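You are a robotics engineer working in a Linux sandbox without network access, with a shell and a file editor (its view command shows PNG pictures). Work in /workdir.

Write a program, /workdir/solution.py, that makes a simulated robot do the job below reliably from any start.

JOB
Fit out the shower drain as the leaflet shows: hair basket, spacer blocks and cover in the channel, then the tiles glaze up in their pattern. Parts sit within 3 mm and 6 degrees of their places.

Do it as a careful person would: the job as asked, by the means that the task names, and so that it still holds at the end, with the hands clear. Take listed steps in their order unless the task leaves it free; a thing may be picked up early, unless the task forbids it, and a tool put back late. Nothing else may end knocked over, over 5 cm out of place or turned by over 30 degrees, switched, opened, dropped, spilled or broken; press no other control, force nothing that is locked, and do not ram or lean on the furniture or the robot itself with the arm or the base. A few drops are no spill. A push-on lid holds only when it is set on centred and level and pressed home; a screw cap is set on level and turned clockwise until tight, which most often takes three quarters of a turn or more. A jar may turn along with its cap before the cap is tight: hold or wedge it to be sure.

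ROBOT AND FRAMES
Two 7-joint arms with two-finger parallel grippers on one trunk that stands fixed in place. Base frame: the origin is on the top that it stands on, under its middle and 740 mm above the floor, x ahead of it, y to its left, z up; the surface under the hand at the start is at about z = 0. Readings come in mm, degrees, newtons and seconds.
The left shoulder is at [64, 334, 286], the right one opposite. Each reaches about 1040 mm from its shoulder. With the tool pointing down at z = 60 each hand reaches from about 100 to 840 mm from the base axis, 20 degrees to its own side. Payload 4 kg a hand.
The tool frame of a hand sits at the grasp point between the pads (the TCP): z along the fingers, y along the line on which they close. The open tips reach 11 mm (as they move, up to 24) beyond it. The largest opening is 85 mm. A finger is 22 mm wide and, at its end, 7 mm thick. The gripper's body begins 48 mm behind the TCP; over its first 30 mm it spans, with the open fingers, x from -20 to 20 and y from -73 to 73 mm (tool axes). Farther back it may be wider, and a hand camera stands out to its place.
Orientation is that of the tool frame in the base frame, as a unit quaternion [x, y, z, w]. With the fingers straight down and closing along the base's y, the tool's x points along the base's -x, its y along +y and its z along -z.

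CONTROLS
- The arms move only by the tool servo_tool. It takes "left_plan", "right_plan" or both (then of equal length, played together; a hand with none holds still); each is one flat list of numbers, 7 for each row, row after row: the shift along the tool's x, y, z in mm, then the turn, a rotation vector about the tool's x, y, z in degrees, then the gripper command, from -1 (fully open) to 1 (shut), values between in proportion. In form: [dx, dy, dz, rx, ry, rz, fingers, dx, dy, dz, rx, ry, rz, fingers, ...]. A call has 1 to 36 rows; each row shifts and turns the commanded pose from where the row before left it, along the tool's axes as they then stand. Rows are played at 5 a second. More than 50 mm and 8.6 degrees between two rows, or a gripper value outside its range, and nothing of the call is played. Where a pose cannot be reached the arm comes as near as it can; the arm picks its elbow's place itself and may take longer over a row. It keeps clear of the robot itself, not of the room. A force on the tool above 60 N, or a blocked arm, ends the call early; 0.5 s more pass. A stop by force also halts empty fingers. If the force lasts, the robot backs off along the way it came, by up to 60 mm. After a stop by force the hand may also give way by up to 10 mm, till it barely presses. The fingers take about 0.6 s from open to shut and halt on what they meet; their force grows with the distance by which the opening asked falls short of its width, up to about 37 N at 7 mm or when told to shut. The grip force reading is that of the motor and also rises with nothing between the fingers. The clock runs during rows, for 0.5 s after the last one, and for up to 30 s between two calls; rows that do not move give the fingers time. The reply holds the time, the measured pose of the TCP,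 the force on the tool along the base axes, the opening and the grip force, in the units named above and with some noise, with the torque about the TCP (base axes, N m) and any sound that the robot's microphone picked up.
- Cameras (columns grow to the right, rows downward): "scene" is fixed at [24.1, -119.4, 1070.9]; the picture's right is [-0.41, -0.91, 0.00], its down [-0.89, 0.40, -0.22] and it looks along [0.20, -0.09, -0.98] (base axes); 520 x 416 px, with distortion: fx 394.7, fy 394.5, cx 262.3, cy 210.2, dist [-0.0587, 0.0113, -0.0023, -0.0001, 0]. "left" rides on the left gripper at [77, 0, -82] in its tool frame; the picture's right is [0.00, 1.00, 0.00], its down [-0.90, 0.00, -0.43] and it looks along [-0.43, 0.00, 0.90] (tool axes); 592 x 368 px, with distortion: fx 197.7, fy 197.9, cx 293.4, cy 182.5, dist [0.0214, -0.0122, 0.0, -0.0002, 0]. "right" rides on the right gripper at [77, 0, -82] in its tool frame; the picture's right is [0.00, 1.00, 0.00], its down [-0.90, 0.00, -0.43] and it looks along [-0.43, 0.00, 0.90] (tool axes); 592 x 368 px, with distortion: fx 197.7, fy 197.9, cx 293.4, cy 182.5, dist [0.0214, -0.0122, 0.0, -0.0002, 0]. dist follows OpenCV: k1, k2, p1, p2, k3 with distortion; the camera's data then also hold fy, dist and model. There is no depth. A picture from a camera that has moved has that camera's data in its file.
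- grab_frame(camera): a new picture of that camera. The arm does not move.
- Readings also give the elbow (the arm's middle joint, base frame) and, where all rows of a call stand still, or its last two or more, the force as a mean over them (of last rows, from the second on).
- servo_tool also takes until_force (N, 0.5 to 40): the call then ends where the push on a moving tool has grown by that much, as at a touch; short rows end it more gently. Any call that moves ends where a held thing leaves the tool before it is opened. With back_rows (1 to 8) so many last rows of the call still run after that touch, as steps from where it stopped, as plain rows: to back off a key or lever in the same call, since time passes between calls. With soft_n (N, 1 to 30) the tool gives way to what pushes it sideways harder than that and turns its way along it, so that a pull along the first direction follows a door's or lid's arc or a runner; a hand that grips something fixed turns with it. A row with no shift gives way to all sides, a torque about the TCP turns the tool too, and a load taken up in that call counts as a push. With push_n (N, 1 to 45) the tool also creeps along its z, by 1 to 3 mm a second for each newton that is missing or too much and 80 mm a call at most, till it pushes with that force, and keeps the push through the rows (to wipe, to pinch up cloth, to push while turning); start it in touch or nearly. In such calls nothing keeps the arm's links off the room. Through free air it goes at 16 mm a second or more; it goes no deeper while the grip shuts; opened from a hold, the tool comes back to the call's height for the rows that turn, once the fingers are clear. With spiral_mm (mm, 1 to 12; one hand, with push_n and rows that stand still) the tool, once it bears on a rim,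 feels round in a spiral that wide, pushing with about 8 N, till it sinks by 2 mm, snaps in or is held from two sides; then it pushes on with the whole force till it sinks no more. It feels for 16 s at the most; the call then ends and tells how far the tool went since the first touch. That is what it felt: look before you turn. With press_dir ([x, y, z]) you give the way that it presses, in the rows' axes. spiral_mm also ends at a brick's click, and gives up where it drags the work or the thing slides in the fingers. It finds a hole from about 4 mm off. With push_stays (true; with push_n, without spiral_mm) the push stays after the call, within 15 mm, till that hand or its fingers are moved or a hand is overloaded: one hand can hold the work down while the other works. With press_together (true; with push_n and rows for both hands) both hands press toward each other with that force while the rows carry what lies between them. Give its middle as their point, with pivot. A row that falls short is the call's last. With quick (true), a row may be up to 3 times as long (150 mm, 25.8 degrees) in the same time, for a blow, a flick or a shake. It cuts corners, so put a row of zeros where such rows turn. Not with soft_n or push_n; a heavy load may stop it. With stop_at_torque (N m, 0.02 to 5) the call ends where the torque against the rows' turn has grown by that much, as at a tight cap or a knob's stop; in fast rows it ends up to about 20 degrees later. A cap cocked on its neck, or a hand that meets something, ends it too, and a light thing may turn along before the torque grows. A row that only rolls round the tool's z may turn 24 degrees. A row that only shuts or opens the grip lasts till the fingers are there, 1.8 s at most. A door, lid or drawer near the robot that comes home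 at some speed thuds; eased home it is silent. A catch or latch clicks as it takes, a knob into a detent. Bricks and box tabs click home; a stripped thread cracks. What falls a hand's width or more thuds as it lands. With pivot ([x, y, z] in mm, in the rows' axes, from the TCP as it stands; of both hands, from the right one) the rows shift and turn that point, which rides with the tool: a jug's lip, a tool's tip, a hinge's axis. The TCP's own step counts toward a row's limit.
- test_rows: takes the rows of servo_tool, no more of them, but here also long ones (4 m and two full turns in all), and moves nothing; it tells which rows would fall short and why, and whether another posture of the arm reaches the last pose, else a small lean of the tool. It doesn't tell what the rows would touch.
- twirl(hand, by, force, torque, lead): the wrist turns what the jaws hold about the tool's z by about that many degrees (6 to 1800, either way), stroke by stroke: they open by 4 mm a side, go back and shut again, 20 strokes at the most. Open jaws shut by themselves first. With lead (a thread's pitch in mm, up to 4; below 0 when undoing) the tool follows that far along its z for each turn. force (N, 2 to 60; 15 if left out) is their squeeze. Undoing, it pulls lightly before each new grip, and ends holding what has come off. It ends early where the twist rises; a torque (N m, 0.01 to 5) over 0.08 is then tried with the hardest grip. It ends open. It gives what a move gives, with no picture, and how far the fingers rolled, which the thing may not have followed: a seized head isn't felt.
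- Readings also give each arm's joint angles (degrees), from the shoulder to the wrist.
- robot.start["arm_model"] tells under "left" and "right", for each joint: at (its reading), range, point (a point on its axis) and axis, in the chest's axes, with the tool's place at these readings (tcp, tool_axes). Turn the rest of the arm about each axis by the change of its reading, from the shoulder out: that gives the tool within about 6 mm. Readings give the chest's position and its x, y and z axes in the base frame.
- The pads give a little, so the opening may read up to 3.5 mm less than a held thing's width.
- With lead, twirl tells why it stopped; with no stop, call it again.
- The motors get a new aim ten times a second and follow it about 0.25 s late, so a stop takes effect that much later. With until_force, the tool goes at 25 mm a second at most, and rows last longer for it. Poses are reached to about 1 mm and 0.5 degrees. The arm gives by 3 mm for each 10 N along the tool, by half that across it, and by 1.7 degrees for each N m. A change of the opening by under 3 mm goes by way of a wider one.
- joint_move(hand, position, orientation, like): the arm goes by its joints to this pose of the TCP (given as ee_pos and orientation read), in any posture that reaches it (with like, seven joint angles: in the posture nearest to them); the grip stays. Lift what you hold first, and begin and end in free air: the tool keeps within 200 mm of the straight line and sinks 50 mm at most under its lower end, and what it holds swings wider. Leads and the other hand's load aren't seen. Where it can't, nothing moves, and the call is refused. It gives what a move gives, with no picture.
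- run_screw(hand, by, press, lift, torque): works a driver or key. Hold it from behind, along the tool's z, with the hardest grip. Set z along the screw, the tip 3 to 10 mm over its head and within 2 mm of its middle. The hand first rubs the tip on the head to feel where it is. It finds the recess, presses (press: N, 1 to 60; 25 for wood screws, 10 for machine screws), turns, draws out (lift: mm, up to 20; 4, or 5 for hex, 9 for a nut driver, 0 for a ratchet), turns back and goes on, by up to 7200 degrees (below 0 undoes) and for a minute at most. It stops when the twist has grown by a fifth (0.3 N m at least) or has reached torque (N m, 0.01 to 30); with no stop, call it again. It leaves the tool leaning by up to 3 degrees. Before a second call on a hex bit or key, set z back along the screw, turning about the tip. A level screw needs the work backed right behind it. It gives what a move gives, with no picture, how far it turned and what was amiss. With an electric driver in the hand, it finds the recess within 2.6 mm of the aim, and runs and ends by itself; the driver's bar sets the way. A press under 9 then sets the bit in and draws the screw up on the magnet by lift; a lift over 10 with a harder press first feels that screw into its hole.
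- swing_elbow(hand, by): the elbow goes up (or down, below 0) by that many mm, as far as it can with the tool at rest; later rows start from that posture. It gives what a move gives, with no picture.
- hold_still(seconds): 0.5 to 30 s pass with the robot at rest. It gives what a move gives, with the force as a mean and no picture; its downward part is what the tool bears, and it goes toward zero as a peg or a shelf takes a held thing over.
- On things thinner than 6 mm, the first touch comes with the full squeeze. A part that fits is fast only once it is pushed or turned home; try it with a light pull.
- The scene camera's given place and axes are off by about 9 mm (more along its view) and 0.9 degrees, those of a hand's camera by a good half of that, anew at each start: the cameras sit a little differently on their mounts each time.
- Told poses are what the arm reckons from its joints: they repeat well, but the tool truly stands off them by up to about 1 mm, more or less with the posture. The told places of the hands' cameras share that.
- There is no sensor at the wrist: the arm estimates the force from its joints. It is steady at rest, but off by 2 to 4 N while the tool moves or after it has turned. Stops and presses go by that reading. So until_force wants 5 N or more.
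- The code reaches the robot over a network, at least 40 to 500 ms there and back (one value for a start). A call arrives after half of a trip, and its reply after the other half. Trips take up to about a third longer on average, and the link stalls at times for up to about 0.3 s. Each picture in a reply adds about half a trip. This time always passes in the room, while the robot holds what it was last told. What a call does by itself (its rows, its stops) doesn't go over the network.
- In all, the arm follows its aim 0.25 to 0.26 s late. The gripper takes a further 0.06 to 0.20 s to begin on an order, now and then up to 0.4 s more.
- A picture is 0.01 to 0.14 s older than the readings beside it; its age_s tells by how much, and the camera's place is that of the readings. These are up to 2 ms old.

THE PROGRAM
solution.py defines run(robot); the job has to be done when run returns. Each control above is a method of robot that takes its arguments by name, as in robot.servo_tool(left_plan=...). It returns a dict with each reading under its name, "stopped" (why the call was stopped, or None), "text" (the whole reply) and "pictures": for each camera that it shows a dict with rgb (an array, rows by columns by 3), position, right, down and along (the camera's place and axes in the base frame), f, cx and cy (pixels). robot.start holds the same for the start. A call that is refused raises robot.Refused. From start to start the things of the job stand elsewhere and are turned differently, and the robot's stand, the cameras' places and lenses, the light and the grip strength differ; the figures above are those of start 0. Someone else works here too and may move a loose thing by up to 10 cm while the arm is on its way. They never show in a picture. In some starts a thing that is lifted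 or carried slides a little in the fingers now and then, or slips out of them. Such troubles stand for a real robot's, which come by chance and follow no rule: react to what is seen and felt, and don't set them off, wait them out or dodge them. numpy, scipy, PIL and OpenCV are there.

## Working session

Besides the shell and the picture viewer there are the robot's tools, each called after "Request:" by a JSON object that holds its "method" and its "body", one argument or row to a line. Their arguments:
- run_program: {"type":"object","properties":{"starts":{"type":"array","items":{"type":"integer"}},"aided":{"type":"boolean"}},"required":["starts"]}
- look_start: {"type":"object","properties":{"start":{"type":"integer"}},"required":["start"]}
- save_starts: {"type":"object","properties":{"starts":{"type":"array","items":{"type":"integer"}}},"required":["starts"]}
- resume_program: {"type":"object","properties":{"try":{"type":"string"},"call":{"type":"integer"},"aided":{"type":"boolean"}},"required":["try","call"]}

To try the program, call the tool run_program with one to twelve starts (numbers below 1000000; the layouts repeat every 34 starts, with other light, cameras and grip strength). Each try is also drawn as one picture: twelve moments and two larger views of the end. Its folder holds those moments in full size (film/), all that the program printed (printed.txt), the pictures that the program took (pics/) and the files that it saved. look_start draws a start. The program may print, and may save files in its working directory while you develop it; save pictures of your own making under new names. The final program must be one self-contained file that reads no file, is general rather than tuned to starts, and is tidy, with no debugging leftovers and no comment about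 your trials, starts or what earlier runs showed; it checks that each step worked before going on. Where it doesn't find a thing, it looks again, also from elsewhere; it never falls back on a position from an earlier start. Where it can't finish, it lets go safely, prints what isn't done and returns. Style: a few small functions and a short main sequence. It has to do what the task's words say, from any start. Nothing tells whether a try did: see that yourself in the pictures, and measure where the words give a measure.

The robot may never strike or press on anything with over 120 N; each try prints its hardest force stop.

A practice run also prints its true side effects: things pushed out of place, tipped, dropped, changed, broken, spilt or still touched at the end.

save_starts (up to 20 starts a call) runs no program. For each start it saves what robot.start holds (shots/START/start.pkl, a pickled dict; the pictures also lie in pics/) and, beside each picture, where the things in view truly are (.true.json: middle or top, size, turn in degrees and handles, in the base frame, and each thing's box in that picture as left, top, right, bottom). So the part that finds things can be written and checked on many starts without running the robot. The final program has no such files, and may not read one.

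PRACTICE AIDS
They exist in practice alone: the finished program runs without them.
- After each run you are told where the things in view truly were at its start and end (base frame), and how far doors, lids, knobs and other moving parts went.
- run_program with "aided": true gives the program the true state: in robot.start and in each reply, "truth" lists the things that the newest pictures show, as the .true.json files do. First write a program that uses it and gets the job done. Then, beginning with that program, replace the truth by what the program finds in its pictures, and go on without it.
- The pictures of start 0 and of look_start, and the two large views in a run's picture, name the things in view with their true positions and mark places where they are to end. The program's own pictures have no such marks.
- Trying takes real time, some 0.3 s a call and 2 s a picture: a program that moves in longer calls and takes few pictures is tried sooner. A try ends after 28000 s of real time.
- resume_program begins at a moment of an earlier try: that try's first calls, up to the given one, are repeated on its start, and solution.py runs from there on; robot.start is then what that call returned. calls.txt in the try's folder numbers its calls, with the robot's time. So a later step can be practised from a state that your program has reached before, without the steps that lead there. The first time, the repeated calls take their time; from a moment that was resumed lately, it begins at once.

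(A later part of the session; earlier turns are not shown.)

View /workdir/runs/029_start7001/film.png

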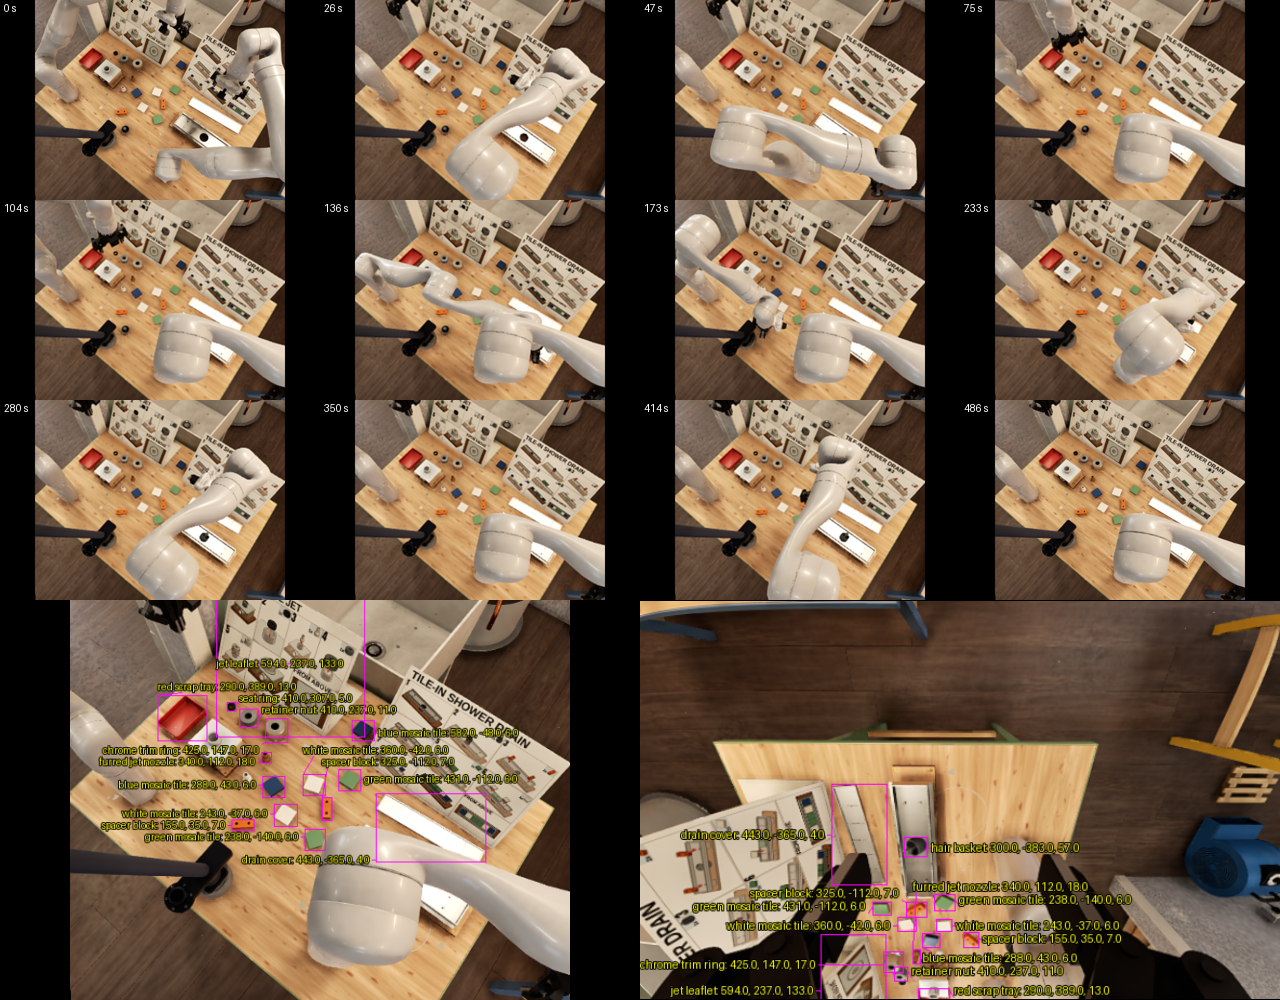

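```bash
cd /workdir; sed -n 1040,1570p solution.py
```

```text
def pressing(axes, opening):
    """Tool poses with these axes that put the lowest corner of the finger tips on the origin."""
    corner = np.clip(-8 * axes[..., 2, :2], -1, 1) * (11, 7)
    return axes @ shift(*-corner.T, -tip_reach(opening))


def touches(scene, part):
    """Poses of a shut hand on the part's best or freest place, lines to come along, and costs."""
    places = apply(part.pose, part.kind.touch)
    freest = np.min([solid.distance(places) for solid in obstacles(scene, part)], 0).argmax()
    place, aslant, lean, toward, spin = np.reshape(np.meshgrid(
        np.unique([0, freest]), (0, 1), np.arange(0, 50, 8), *[np.arange(0, 360, 30)] * 2), (5, -1))
    axes = pointing_down(toward, lean) @ turn('z', spin + toward)
    ups = np.where(aslant[:, None], axes[:, :3, 2] / axes[:, 2:3, 2], UP)
    costs = ((lean + aslant) / 25) ** 2 + 3 * (place > 0)
    return shift(*places[place].T) @ pressing(axes, 0), ups, costs


def drags(scene, part, onward, random):
    """Ways to slide a part to where it is easier to grip; `onward` rates such a pose."""
    goals, needed = [], np.minimum(4, room_for(scene, part, part.pose) - 0.5)
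    for heading in np.radians(np.arange(0, 360, 30)):
        for length in (20, 40, 60, 90, 120, 150):
            step = shift(length * np.cos(heading), length * np.sin(heading))
            goal = step @ part.pose
            room = room_for(scene, part, goal)
            if any(room < needed):
                break
            if np.linalg.norm(scene.spots - goal[:2, 3], axis=1).min() < 50:
                goals.append((onward(goal) + length / 60 + 10 / (room.min().clip(0) + 3), step))
    goals = sorted((goal for goal in goals if goal[0] < np.inf), key=lambda goal: goal[0])[:12]
    tools, ups, odd = touches(scene, part)
    rise = shift(*np.moveaxis(np.multiply.outer(np.linspace(0, HOVER_Z, 7), ups), -1, 0)) @ tools
    solids = scene.around(part, part.pose)
    for hand in SIDE if goals else ():
        start = awkwardness(scene, hand, rise, 0, solids) + odd + random(len(tools))
        best = np.argsort(start)[:60]
        for rest, step in goals if start.min() < np.inf else ():
            across = from_steps(np.outer((0.25, 0.5, 0.75), to_steps(step)))[:, None] @ tools[best]
            path = np.r_[across, step @ rise[:, best]]
            costs = start[best] + awkwardness(scene, hand, path, 0, solids)
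            k = best[costs.argmin()]
            yield Way('drag', DRAG_COST + costs.min() / 2 + rest, hand, 0,
                      inv(part.pose) @ tools[k], part.pose, step @ part.pose, ups[k])


def plan(scene, part, target, doubt):
    """A part's next move: to its target, or first to a new grip, out of a corner or right way up.

    `doubt` shuffles the choice, so that a step that failed is tried in another way.
    """
    kind, generator = part.kind, np.random.default_rng(doubt)
    turns = np.arange(0, 360, kind.symmetry or 30)
    seats = turns[::2] if kind is TILE else turns

    def random(shape):
        return min(doubt, 3) * generator.random(shape)

    def finish(pose, costs):
        if kind.rolls:
            return turning(scene, part, pose, random)
        return carry('seat', kind, pose, costs, turns, target, there, seats)

    def onward(pose):
        costs = efforts(scene, part, pose, turns)
        return min(finish(pose, costs).cost, costs.min() + RELAY_COST + 2)

    here = efforts(scene, part, part.pose, turns)
    there = efforts(scene, part, target, seats, sway=25 * (kind is TILE))
    here += random(here.shape) / 2 + random(len(turns))
    there += random(there.shape) / 2 + 1.5 * TILT_COST[:, None]
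    there[1:] = np.inf
    best = finish(part.pose, here)
    if kind is TILE and not on_table(part.pose):
        best.cost += 10     # it may lie askew, so it is best laid flat on the table first
    for spot in free_spots(scene, part) if best.cost > here.min() + RELAY_COST else ():
        between = efforts(scene, part, spot, turns)
        way = carry('set down', kind, part.pose, here, turns, spot, between, turns)
        way.cost += (finish(spot, between).cost + RELAY_COST + apart(spot, target) / 1000
                     + random(None))
        best = min(best, way, key=lambda way: way.cost)
    if kind.touch and on_table(part.pose) and best.cost > min(there.min(), 5) + DRAG_COST + 2:
        best = min([best, *drags(scene, part, onward, random)], key=lambda way: way.cost)
    if np.isinf(best.cost):
        raise Trouble(f'no hand can bring the {part.name}')
    return best


# ---------------------------------------------------------------- looking closely

@dataclass
class Step:
    """A part, the thing that it goes on, and its pose on that."""
    part: Thing
    base: Thing
    seat: np.ndarray
    tolerance: float = 4.5      # a part in a hole, on pins or in a cell cannot be far off
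    proud: float = 1.4          # how far a tile's face may be felt to stand too high
    felt: bool = False          # whether the part was felt to go right down

    def __post_init__(self):
        self.kind = self.part.kind

    @property
    def target(self):
        return self.base.pose @ self.seat

    @property
    def done(self):
        error = inv(self.target) @ self.part.pose
        end_cell = 2.5 * CELL_PITCH * (self.kind is COVER)
        off = abs(error[:3, 3]) + (0, end_cell * abs(error[1, 0]), 0)
        return self.felt and np.linalg.norm(off) < self.tolerance


def recognise(scene, thing, views, spread):
    """Correct a thing's pose by a narrow or a wide fit; tell whether the pictures bear it out."""
    kind, screens = thing.shape, scene.solids(thing)
    poses = [fit(kind, thing.pose, views, widen * spread, screens) for widen in (1, 2.5)]
    beliefs = [belief(kind, pose, views, screens, groups=1) for pose in poses]
    best = np.argmax(np.multiply(beliefs, [match(kind, pose, views, screens) for pose in poses]))
    if beliefs[best] > POSSIBLE:
        thing.pose = poses[best]
    return beliefs[best] > POSSIBLE


def look_round(scene, centre, sides, distances, hands=tuple(SIDE)):
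    """Pictures of a place from several sides."""
    yaw, tilt, distance = np.reshape(np.meshgrid(np.arange(0, 360, 30), (0, -20, 20), distances),
                                     (3, -1))
    tools = shift(*centre) @ pointing_down(yaw, tilt) @ shift(-30, 0, -distance)
    solids = scene.tall() + [box(2000, 2000, -100, LOW_THINGS + 10)]
    costs = np.array([awkwardness(scene, hand, tools[None], WIDE_OPEN, solids) for hand in hands])
    costs += abs(tilt) / 20 + distance / 200
    views = []
    for _ in range(sides):
        hand, k = np.unravel_index(costs.argmin(), costs.shape)
        arm = scene.arms[hands[hand]]
        if costs.min() < np.inf and scene.park(scene.arms[other(arm.hand)]):
            arm.fingers(WIDE_OPEN)
            if scene.move(arm, tools[k]):
                views.append(scene.look(arm))
        alike = np.cos(np.radians(yaw - yaw[k]))
        costs += 2 * alike + 100 * (alike > 0.4)
        costs[hand] -= 1
    return views


def gauge(scene, thing, hand):
    """Measure the channel or cover at both ends; the hands' reckonings differ a little."""
    views = []
    for side in (1, -1):
        places = apply(thing.pose, [(side * x, 0, thing.kind.level) for x in (120, 80, 40, 0)])
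        looks = (look_round(scene, place, 2, (80, 130), [hand]) for place in places)
        views += next(filter(None, looks), [])
    if not recognise(scene, thing, views, thing.kind.spread(1.5)):
        raise Trouble(f'the {thing.name} is not where it was')
    thing.gauged[hand] = thing.pose
    return views


def could_be(scene, thing, part):
    colours = (part.colour, BARE) if thing.kind is TILE else (part.colour,)
    return thing.colour in colours and stands_free(scene, thing)


def sightings(scene, step, views, area, blanked):
    """What the views show that may be a lost part: on the table, astray or in its seat."""
    for view in views:
        view.uncover(scene.tall() + blanked)
    corners = scene.every(CHANNEL)[0].points[:, :2]
    on_channel = np.c_[corners.min(0) - 30, corners.max(0) + 30].ravel()
    found, things = [rated(scene, step.kind, step.target, views, step.kind.spread(1.5))], []
    for kind in (SPACER, SPACER_ON_SIDE) if step.kind is SPACER else (step.kind,):
        found += candidates(scene, kind, views, area, kind.spread(2))
        for place, z in [(area, 6)] + [(on_channel, z) for z in (46, 55, 65, 75)]:
            found += candidates(scene, kind, views, place, kind.spread(3, 4, 3), z, most=5)
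    for sure, thing in sorted(found, key=lambda entry: -entry[0]):
        new = all(apart(thing.pose, each.pose) > 15 for each in things if each.kind is thing.kind)
        if sure > POSSIBLE and new and could_be(scene, thing, step.part):
            things.append(thing)
    return things


def confirm(scene, part, sighting, views):
    """Look closely whether a sighting is the part; if so, note just how it lies."""
    kind, screens = sighting.kind, scene.solids()
    close = look_round(scene, apply(sighting.pose, [(0, 0, kind.level)])[0], 3, (90, 140))
    views = close + views[:3]
    free = fit(kind, sighting.pose, views, kind.spread(2, 4, 6), screens)
    pose = fit(kind, flat(*free[:2, 3], 0, yaw_of(free)), views, kind.spread(1.5), screens)
    free = fit(kind, free, views, kind.spread(1, 2, 2), screens)
    if match(kind, pose, views, screens) < 0.97 * match(kind, free, views, screens):
        pose = free
    thing = Thing(kind, pose, colour_of(kind, pose, views, screens))
    sure = min(belief(kind, pose, views, screens), belief(kind, pose, close, screens, groups=1))
    if sure > SURE and could_be(scene, thing, part):
        part.pose, part.kind = pose, TILE_GLAZE_DOWN if thing.colour == BARE else kind
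        return True
    return False


def searches(scene, step):
    """Pictures, where to search them and what to blank out: close by, everywhere, on its twin."""
    twins = [solid for twin in scene.every(step.kind, step.part.colour) for solid in twin.solids]
    close_by = area_round(step.part.pose, 230)
    views = look_round(scene, (*step.part.pose[:2, 3], 30), 3, (170, 250))
    yield views, close_by, twins
    for offset in OFFSETS[:2]:
        yield views + overview(scene, offset), REACH, twins
    yield views, close_by, []


def find_again(scene, step):
    """Find a part that was moved, slipped out or did not go where it should."""
    part = step.part
    part.gauged.clear()
    scene.things.remove(part)
    found = any(confirm(scene, part, sighting, views) for views, *where in searches(scene, step)
                for sighting in sightings(scene, step, views, *where)[:3])
    scene.things.append(part)
    if not found:
        raise Trouble(f'the {part.name} is nowhere to be seen')


# ---------------------------------------------------------------- handling the parts

NUDGES = [(0, 0), (1.2, 0), (-1.2, 0), (0, 1.2), (0, -1.2),
          (1.3, 1.3), (-1.3, -1.3), (1.3, -1.3), (-1.3, 1.3), (2.4, 0), (-2.4, 0)]
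# The depth of each part's seat, and how far short of its floor the hand may stop.
ENTRY = {BASKET: (34, 7), SPACER: (10, 4), COVER: (2, 7), TILE: (4.4, 2.15)}
SLIDE = 1.8         # the least slide in the fingers that the camera tells


def holding(arm, way):
    return way.width - 5 < arm.opening < way.width + 4


def meets(arm, goal, pace):
    """Go down to a pose; tell whether something is in the way, as a second short step bears out."""
    opening = arm.opening
    for _ in range(5):
        if arm.steer(goal, pace, until_force=5):
            return False
        touch = arm.tool
        if arm.opening > opening - 3:
            arm.slide(shift(z=-2.5) @ touch, 1.3, until_force=5)
        if arm.tool[2, 3] > touch[2, 3] - 1.1:
            break
    return True


def withdraw(arm, way):
    """Lift the hand clear of all that lies about."""
    tips = arm.tool @ shift(z=tip_reach(arm.opening))
    arm.slide(way.lift(max(HOVER_Z + 6 - tips[2, 3], 1)) @ arm.tool, 15)


def approach(scene, arm, part, way):
    """Come down to just over a part, and look at it twice on the way."""
    part.pose = way.start
    arm.fingers(way.width and way.width + PLAY)
    scene.travel(arm, way.lift(headroom(part.pose)) @ part.pose @ way.hold)
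    for height in (22, 9):
        view = scene.look(arm)
        hidden = any(solid.hides(view.camera[:3, 3], part.points).mean() > 0.3 for solid in POST)
        if not (hidden or recognise(scene, part, [view], part.kind.close_spread(1.5))):
            raise Trouble(f'the {part.name} is not where it was')
        if not arm.steer(way.lift(height) @ part.pose @ way.hold, 5, until_force=10):
            raise Trouble(f'the way down to the {part.name} is blocked')


def drag(scene, arm, step, way):
    """Press on a part with the shut fingers and slide it along the table."""
    part, stroke = step.part, way.goal @ inv(way.start)
    approach(scene, arm, part, way)
    arm.steer(way.lift(-3) @ part.pose @ way.hold, 2, until_force=5)
    arm.slide(stroke @ arm.tool, 4, push_n=7, press_dir=(-arm.tool[2, :3]).tolist())
    part.pose = stroke @ part.pose
    withdraw(arm, way)
    if not recognise(scene, part, [scene.look(arm)], part.kind.spread(4)):
        raise Trouble(f'the {part.name} did not follow the fingers')


def close_on(arm, part, way):
    arm.fingers(way.width - 10)
    if not holding(arm, way):
        arm.fingers(way.width + PLAY)
        raise Trouble(f'the {part.name} is not in the fingers')


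def take_hold(scene, arm, part, way):
    """Grip a part where it lies; gives its pose in the tool's frame."""
    approach(scene, arm, part, way)
    grip = part.pose @ way.hold
    if not arm.steer(grip, 3, until_force=7):
        if arm.tool[2, 3] > grip[2, 3] + 4:
            raise Trouble(f'the fingers do not get round the {part.name}')
        arm.slide(shift(z=1) @ arm.tool)
    close_on(arm, part, way)
    return inv(way.hold) @ from_steps(way.slack * to_steps(way.hold @ inv(arm.tool) @ part.pose))


def check_grip(scene, arm, part, way):
    """The held part's pose in the tool's frame as the camera shows it, apart from its height."""
    views, spread = [scene.look(arm)], part.kind.close_spread(0.5) * way.slack
    seen = fit(part.shape, part.pose, views, spread + (0, 0, SLIDE, 0, 0, 0))
    if seen[2, 3] > part.pose[2, 3] - SLIDE:
        seen = fit(part.shape, part.pose, views, spread)
    return inv(arm.tool) @ shift(z=part.pose[2, 3] - seen[2, 3]) @ seen


def hover(scene, arm, part, way, in_hand, goal):
    """Lift a held part and carry it to over a pose; tell whether it came there."""
    arm.slide(shift(z=headroom(arm.tool @ in_hand)) @ arm.tool, 12)
    arrived = holding(arm, way) and scene.move(
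        arm, shift(z=headroom(goal)) @ goal @ inv(in_hand), replace(part, pose=arm.tool @ in_hand))
    part.pose = arm.tool @ in_hand
    return arrived and holding(arm, way)


def lower(arm, pose, entry):
    """Lower the tool gently to a pose; tell how far above it the tool was held up."""
    for height, pace in ((entry + 10, 4), (entry + 1.5, 2), (-6, 1.3)):
        if meets(arm, shift(z=height) @ pose, pace):
            break
    return arm.tool[2, 3] - pose[2, 3]


def feel_home(arm, step, way, goal, in_hand):
    """Lower a held part at places round its goal till it goes in; tell whether it did.

    It is in when it comes low enough or, should it have slid in the fingers, when it comes much
    lower at one place than at another.
    """
    (entry, short), heights = ENTRY[step.part.kind] if way.final else (6, 8), {}
    for nudge in NUDGES:
        if heights and np.ptp(list(heights.values())) > entry / 2:
            nudge = min(heights, key=heights.get)
        heights[nudge] = held_up = lower(arm, goal @ shift(*nudge) @ inv(in_hand), entry)
        if not holding(arm, way):
            break
        if held_up < max(short, max(heights.values()) - entry / 2):
            return True
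        if step.base.kind is COVER:
            step.base.gauged.clear()    # a tile that bears on it may push it along
        arm.slide(shift(z=max(entry + 10 - held_up, 4)) @ arm.tool, 4)
    return False


def put_down(scene, arm, step, way, in_hand):
    """Bring a held part over its goal and feel it down into place; tell whether that worked."""
    part, base = step.part, step.base
    seat = inv(base.pose) @ way.goal
    base.pose = base.gauged.get(arm.hand, base.pose)
    goal = base.pose @ seat
    if not hover(scene, arm, part, way, in_hand, goal):
        return False
    in_hand = check_grip(scene, arm, part, way)
    seated = feel_home(arm, step, way, goal, in_hand)
    held = arm.tool @ in_hand
    part.pose = flat(*held[:2, 3], goal[2, 3], yaw_of(held))
    return seated


def let_go(arm, way, rise=25):
    """Ease off, open the fingers a little and rise."""
    arm.slide(arm.tool)
    arm.fingers(way.width + 8)
    arm.slide(shift(z=rise) @ arm.tool, 6)


def put_back(scene, arm, part, way, in_hand, origin):
    """Set a held part down where it was taken from."""
    hover(scene, arm, part, way, in_hand, origin)
    if holding(arm, way):
        lower(arm, shift(z=origin[2, 3] - part.pose[2, 3]) @ arm.tool, 0)
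        let_go(arm, way)


def lies_flat(arm, step, way):
    """Feel with the finger tips at both ends of a tile whether it is right down in its cell."""
    arm.fingers(21)
    tool, heights = pressing(shift(*-way.hold[:3, 3]) @ way.hold, 21), []
    for x in (-16, 16):
        heights.append(lower(arm, step.part.pose @ shift(x, 0, 11) @ tool, 3))
        arm.slide(shift(z=10) @ arm.tool, 5)
    return max(heights) < step.proud


def carry_over(scene, arm, step, way):
    """Take a part to the way's goal; if it will not go there, put it back."""
    part = step.part
    in_hand = take_hold(scene, arm, part, way)
    origin, step.felt = part.pose, False
    part.gauged.clear()
    if not put_down(scene, arm, step, way, in_hand):
        if holding(arm, way):
            put_back(scene, arm, part, way, in_hand, origin)
        raise Trouble(f'the {part.name} did not go into its place')
    let_go(arm, way)
    step.felt = way.final and part.kind is not TILE
    if not recognise(scene, part, [scene.look(arm)], part.kind.close_spread(0.7)):
        raise Trouble(f'the {part.name} is not seen where it was put')
    if way.final and part.kind is TILE:
        step.felt = lies_flat(arm, step, way)
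        if not step.felt:
            part.pose, step.proud = shift(z=1.5) @ part.pose, step.proud + 0.3
            step.base.gauged.clear()


def turn_over(scene, arm, step, way):
    """Right a part by quarter turns, taking a new grip between them."""
    part, heights = step.part, step.part.kind.rolls

    def roll(tools):
        if not all(arm.slide(part.pose @ tool, 8, until_force=15) for tool in tools):
            let_go(arm, way, 0)
            raise Trouble(f'the {part.name} did not roll over')

    take_hold(scene, arm, part, way)
    for k in range(1, len(heights)):
        if k > 1:
            roll(rolling(part.kind, heights[k - 1])[::-1])
            close_on(arm, part, way)
        roll(rolling(part.kind, max(heights) + 10))
        lower(arm, part.pose @ rolling(part.kind, heights[k])[-1], 0)
        let_go(arm, way, 0)
    withdraw(arm, way)
    find_again(scene, step)


def centre_cover(scene, step):
    """Shift the tiled cover within the channel, lifting it too little for it to fall."""
    cover, way = step.part, plan(scene, step.part, step.target, 0)
    arm, stroke, before = scene.arms[way.hand], way.goal @ inv(way.start), cover.pose
    with suppress(Trouble):     # the next look tells whether it worked
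        in_hand = take_hold(scene, arm, cover, way)
        goal = stroke @ cover.pose @ inv(in_hand)
        for tool in (shift(z=3) @ arm.tool, shift(z=3) @ goal, goal):
            arm.steer(tool, 1.5)
        let_go(arm, way)
    withdraw(arm, way)
    cover.pose, cover.gauged = stroke @ before, {}


# ---------------------------------------------------------------- the job

def leaflet_steps(scene):
    """The steps in the leaflet's order."""
    channel, cover = scene.every(CHANNEL)[0], scene.every(COVER)[0]
    steps = [Step(scene.every(BASKET)[0], channel, shift(z=BASKET_Z))]
    steps += [Step(spacer, channel, flat(side * PIN_X, 0, FLOOR_Z, 90))
              for spacer, side in zip(scene.every(SPACER, 'orange'), (1, -1))]
    steps += [Step(cover, channel, shift(z=COVER_Z), tolerance=1.0)]
    steps += [Step(tile, cover, shift(side * (rank + 0.5) * CELL_PITCH, 0, CELL_FLOOR))
              for rank, colour in enumerate(PATTERN)
              for tile, side in zip(scene.every(TILE, colour), (1, -1))]
    return steps


def advance(scene, step, way):
    """Carry out one planned move of a part."""
    arm = scene.arms[way.hand]
    try:
        {'drag': drag, 'turn over': turn_over}.get(way.action, carry_over)(scene, arm, step, way)
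    finally:
        withdraw(arm, way)
    if way.final and step.part.kind is COVER:
        gauge(scene, step.part, way.hand)
        step.tolerance += 0.3


def fit_in(scene, step):
    """Bring a part to its seat, whatever it takes in grips, drags and fresh looks."""
    doubt = 0
    for _ in range(24):
        if step.done or doubt > 8:
            break
        try:
            way = plan(scene, step.part, step.target, doubt)
            ungauged = [thing for thing in (step.base, step.part) if way.final
                        and thing.kind in (CHANNEL, COVER) and way.hand not in thing.gauged]
            for thing in ungauged:
                gauge(scene, thing, way.hand)
            if not ungauged:
                advance(scene, step, way)
        except Trouble:
            doubt += 1
            find_again(scene, step)
    if not step.done:
        raise Trouble(f'the {step.part.name} does not sit in its place')


def inspect(scene, steps):
    """Look over the tiled cover and set right what is amiss, till a look finds nothing."""
    cover, *tiling = [step for step in steps if step.kind in (COVER, TILE)]
    hand = max(cover.base.gauged)
    for tolerance in (1.5, 1.6, 1.8, 2.1, 2.5):
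        views = gauge(scene, cover.part, hand)
        cover.base.pose, cover.tolerance = cover.base.gauged[hand], tolerance
        for step in tiling:
            if not recognise(scene, step.part, views, TILE.spread(1)):
                find_again(scene, step)
        amiss = [step for step in tiling if not step.done]
        if cover.done and not amiss:
            return
        if not amiss:
            centre_cover(scene, cover)
        for step in amiss:
            fit_in(scene, step)
    raise Trouble('the tiled cover does not stay in its place')


def run(robot):
    scene, steps = Scene(robot), []
    try:
        survey(scene)
        steps = leaflet_steps(scene)
        for step in steps:
            fit_in(scene, step)
            if step.part.kind is TILE:
                step.base.tiled.append(step.seat)
        inspect(scene, steps)
    except Trouble as trouble:
        undone = ', '.join(step.part.name for step in steps if not step.felt) or 'the check'
        print(f'Stopped: {trouble}. Not done: {undone if steps else "the whole job"}.')
    for arm in scene.arms.values():
        scene.park(arm)
```

```bash
cd /workdir; python3 -c "
import cv2,numpy as np
d='runs/029_start7001/pics/'
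fs=['087_left','096_left','111_right','118_right','125_right','184_right','191_right','197_right']
ims=[]
for f in fs:
    im=cv2.imread(d+f+'.png'); cv2.putText(im,f,(4,16),0,.6,(0,255,255),2); ims.append(im)
cv2.imwrite('dev/a.png',np.vstack([np.hstack(ims[i:i+2]) for i in range(0,8,2)]))
"; grep -n "BASKET" solution.py; sed -n '/^class Kind/,/^def fit/p' solution.py | head -230; ls dev | tail -30; cat dev/t65.py 2>/dev/null | head -50
```

```text
502:BASKET_Z, FLOOR_Z, COVER_Z, RIM_Z = 12.0, 46.0, 60.0, 62.0
521:BASKET = Kind('hair basket', circle(20.5, 26) + circle(18, 26) + circle(20, 0, walls=1)
778:STOCK = [(LEAFLET, '', 2), (CHANNEL, '', 1), (COVER, '', 1), (BASKET, '', 1), (SPACER, 'orange', 2)]
1272:ENTRY = {BASKET: (34, 7), SPACER: (10, 4), COVER: (2, 7), TILE: (4.4, 2.15)}
1493:    steps = [Step(scene.every(BASKET)[0], channel, shift(z=BASKET_Z))]
class Kind:
    """A kind of thing. Its frame stands in the middle of its foot, with y across the grip."""
    name: str
    edges: list
    body: list
    level: float            # height of the outline that it is searched by
    symmetry: float = 180   # the turn after which it looks the same; 0 if round
    grips: tuple = ()       # place of the finger tips and width; the first is the one to fit it by
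    touch: tuple = ()       # where a finger may press on it to drag it, the best place first
    rolls: tuple = ()       # if it lies wrongly: its middle's heights as quarter turns right it

    def __post_init__(self):
        self.edges = np.array(self.edges, float)
        self.radius = np.linalg.norm(self.edges[:, :2], axis=1).max()

    def spread(self, across, up=0.0, tip=0.0):
        """Doubt about a pose, as shifts and turns that move the edges by these lengths."""
        degrees = 45 / self.radius
        return np.array([across, across, up, tip * 1.5, tip * degrees,
                         across * degrees * bool(self.symmetry)])

    def close_spread(self, across):
        """The doubt that one close look can settle; it does not show the ends of a long thing."""
        return self.spread(across) * (self.radius < 100, 1, 1, 1, 1, 1)


BASKET_Z, FLOOR_Z, COVER_Z, RIM_Z = 12.0, 46.0, 60.0, 62.0
PIN_X, CELL_PITCH, CELL_FLOOR = 110.0, 49.0, 4.0
PATTERN = ('green', 'white', 'blue')        # from the middle of the cover to its ends
BARE = 'bare'                               # the back of a tile
TINTS = {'green': (-0.47, 0.08), 'white': (-0.16, -0.26), 'blue': (-0.58, -0.73),
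         'orange': (0.43, 0.65), BARE: (-0.05, -0.09)}      # against the table's
LEAN = turn('y', 30)
TILE = Kind('tile', rectangle(22.2, 22.2, 10.7) + rectangle(22.2, 22.2, 0.3, walls=1),
            [box(22.5, 22.5, 0, 11)], 10.7, 90, [(shift(z=3.5), 45)],
            [(x, y, 11) for x in (0, 15, -15) for y in (0, 15, -15)])
SPACER = Kind('spacer block', rectangle(28.8, 10.8, 13.8) + rectangle(28.8, 10.8, 0.2, walls=1)
              + [point for x in (16, -16) for point in circle(3.7, 13.8, x, group=4, count=12)],
              [box(29, 11, 0, 14)], 13.8, 180, [(shift(z=3.5), 22), (flat(0, 0, 3.5, 90), 58)],
              [(x, y, 14) for x in (0, 23, -23) for y in (0, 5, -5)])
TILE_GLAZE_DOWN = replace(TILE, rolls=(5.5, 22.5, 5.5))
SPACER_ON_SIDE = Kind('spacer block',
                      rectangle(6.8, 28.8, 21.8) + rectangle(6.8, 28.8, 0.2, walls=1),
                      [box(7, 29, 0, 22)], 21.8, 180, [(shift(z=8), 58), (flat(0, 0, 8, 90), 14)],
                      [(0, y, 22) for y in (0, 21, -21)], rolls=(11, 7))
BASKET = Kind('hair basket', circle(20.5, 26) + circle(18, 26) + circle(20, 0, walls=1)
              + circle(7, 45.2, group=4, count=20),
              [box(19, 19, 0, 26), box(7, 7, 26, 46)], 26, 0, [(shift(z=35), 14)])
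RIBS = [point for x in CELL_PITCH * np.arange(-2, 3) for side in (1, -1)
        for z, shade in ((CELL_FLOOR, 1), (7, -1))
        for point in line((x + side, -20, z), (x + side, 20, z), (side, 0, 0), 5, shade)]
COVER = Kind('cover', rectangle(149, 26.5, 8.5) + rectangle(149, 26.5, 0, walls=1) + RIBS
             + rectangle(146, 23.5, 8.5, walls=-1, shade=-1) + rectangle(146, 23.5, 8.5, walls=1)
             + rectangle(146, 23.5, CELL_FLOOR, walls=-1, shade=1),
             [box(149, 26.5, 0, 8.5)], 8.5, 180, [(shift(z=2.5), 53)],
             [(CELL_PITCH / 2, 0, CELL_FLOOR)])
CHANNEL = Kind('channel', rectangle(156, 36, RIM_Z) + rectangle(153, 33, RIM_Z, walls=1)
               + rectangle(153, 33, RIM_Z, walls=-1, shade=-1)
               + rectangle(153, 33, FLOOR_Z, walls=-1) + circle(22.3, FLOOR_Z, group=4, count=48)
               + line((-157, 45, FLOOR_Z), (157, 45, FLOOR_Z), (0, 1, 0.6), 1)
               + line((-157, -45, FLOOR_Z), (157, -45, FLOOR_Z), (0, -1, 0.6), 3),
               [box(180, 47, 0, 10), box(157, 45, 0, FLOOR_Z)]
               + [box(156, 1.5, FLOOR_Z, RIM_Z, y=y) for y in (-34.5, 34.5)]
               + [box(1.5, 36, FLOOR_Z, RIM_Z, x=x) for x in (-154.5, 154.5)], RIM_Z)
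LEAFLET = Kind('leaflet', printed((-210, 6.5), (0, 6.5), 0) + printed((0, 6.5), (210, 6.5), 2)
               + printed((210, 6.5), (210, 200), 1) + printed((-210, 6.5), (-210, 200), 3),
               [Solid(LEAN @ shift(3, 0, 157), (3, 210, 150), 2), box(98, 210, 0, 5, x=100)],
               6.5 * LEAN[2, 2])


@dataclass(eq=False)
class Thing:
    kind: Kind
    pose: np.ndarray
    colour: str = ''
    gauged: dict = field(default_factory=dict)      # its pose as each hand measured it
    tiled: list = field(default_factory=list)       # the seats on it that hold a tile

    @property
    def name(self):
        return f'{self.colour} {self.kind.name}'.strip()

    @property
    def shape(self):
        """Its kind, with the faces of the tiles that it holds."""
        face = np.array(rectangle(22.2, 22.2, TILE.level))
        faces = [np.c_[apply(seat, face[:, :3]), face[:, 3:9], np.tile((5, 0), (len(face), 1))]
                 for seat in self.tiled]
        return replace(self.kind, edges=np.concatenate([self.kind.edges, *faces]))

    @property
    def solids(self):
        return [Solid(self.pose @ solid.pose, solid.half, solid.radius) for solid in self.kind.body]

    @property
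    def points(self):
        """Points that fill its bounds."""
        return np.concatenate([apply(solid.pose, LATTICE * solid.half) for solid in self.solids])


# ---------------------------------------------------------------- finding and measuring

def visible(kind, pose, view, screens):
    """The edge points that a view shows, and the directions across them, from dark to light."""
    points, eye = apply(pose, kind.edges[:, :3]), view.camera[:3, 3]
    along, facing = kind.edges[:, 3:6] @ pose[:3, :3].T, kind.edges[:, 6:9] @ pose[:3, :3].T
    pixels = view.pixels(points)
    keep = (((facing * (eye - points)).sum(1) > 0.08 * np.linalg.norm(eye - points, axis=1))
            & (view.sample(pixels, view.open) > 0))
    for solid in screens:
        keep &= ~solid.hides(eye, points)
    across = (view.pixels(points + along) - pixels)[:, ::-1] * (1, -1)
    darkward = view.pixels(points + kind.edges[:, 10:] * pose[:3, 2]) - pixels
    across[(across * darkward).sum(1) > 0] *= -1
    across /= np.linalg.norm(across, axis=1, keepdims=True) + 1e-9
    return kind.edges[keep], across[keep]


def step_across(view, pixels, across, shaded=False):
    """The change of colour over edge points; over shaded ones only a rise counts."""
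    across = np.float32(across)
    rise = np.float32(view.sample(pixels + across)) - view.sample(pixels - across)
    least = np.outer(np.where(shaded, 0, -255), np.ones(3)).astype(np.float32)
    return np.sqrt(np.square(np.maximum(rise, least)) @ np.ones(3, np.float32))


def fit(kind, pose, views, spread, screens=(), rounds=12):
t55.py
t56.py
t57.py
t58.py
t59.py
t6.py
t60.py
t61.py
t62.py
t63.py
t64.py
t65.py
t7.py
t8.py
t9.py
tail_debug.py
tail_drop.py
tail_drop2.py
tail_drop3.py
tail_proud.py
tail_survey.py
tail_three.py
tail_x1.py
tail_x2.py
tkin.py
v.png
v1.png
v2.png
view.py
views3.pkl
# 6049: the lost-part search, offline on the try's own pictures
exec(open('/workdir/dev/t9.py').read().split("if __name__")[0])
import glob,json
d='/workdir/runs/028_start6049/pics/'
def cam(j):
    T=shift(*j['position']); T[:3,:3]=Rotation.from_matrix(np.array([j['right'],j['down'],j['along']],float).T).as_matrix(); return T
sc=truth_scene(31); sc.robot.hold_still=lambda **k: None
NOM={h:sc.arms[h].mount.copy() for h in SIDE}
for h in SIDE:
    j=json.load(open(d+f'000_{h}.json')); NOM[h]=shift(77,0,-82)@np.block([[NOM[h][:3,:3],np.zeros((3,1))],[np.zeros((1,3)),np.ones((1,1))]]); sc.arms[h].mount=NOM[h].copy()
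def view(f):
    h=f.split('_')[-1][:-4]; j=json.load(open(f[:-4]+'.json')); j['rgb']=cv2.imread(f)[...,::-1]; T=cam(j)@inv(NOM[h])
    sc.shared.update({h+'_ee_pos':T[:3,3],h+'_orientation':Rotation.from_matrix(T[:3,:3]).as_quat(),h+'_opening':85.0})
    return View(sc.arms[h],j,POST+arm_solids(h,inverse(h,T)[0])[:2])
fs=sorted(f for f in glob.glob(d+'*.png') if 'scene' not in f and '/000_' not in f); num=lambda f:int(f.split('/')[-1][:3])
V=[view(f) for f in fs[:11]]
for h in SIDE: calibrate(sc.arms[h],[v for v in V if v.arm.hand==h])
steps=leaflet_steps(sc)
for s in steps[:4]: s.part.pose=s.target
twin,step=steps[4],steps[5]; twin.part.pose=twin.target; twin.base.tiled.append(twin.seat); print('twin',twin.part.pose[:3,3])
near=[view(f) for f in fs if num(f) in (384,388,392)]
print('twin seen at',fit(TILE,twin.part.pose,[view(f) for f in fs if num(f)==333],TILE.spread(3))[:3,3])

look_round=lambda *a,**k: list(near); overview=lambda *a: []
step.part.pose=shift(z=36)@step.target
find_again(sc,step); print('found',step.part.name,step.part.kind is TILE,step.part.pose[:3,3].round(1),yaw_of(step.part.pose).round(),step.part.pose[2,:3].round(2))
for _ in range(2):
    w=plan(sc,step.part,step.target,1); print(w.action,w.hand,round(w.cost,1),w.goal[:3,3].round()); step.part.pose=w.goal
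```

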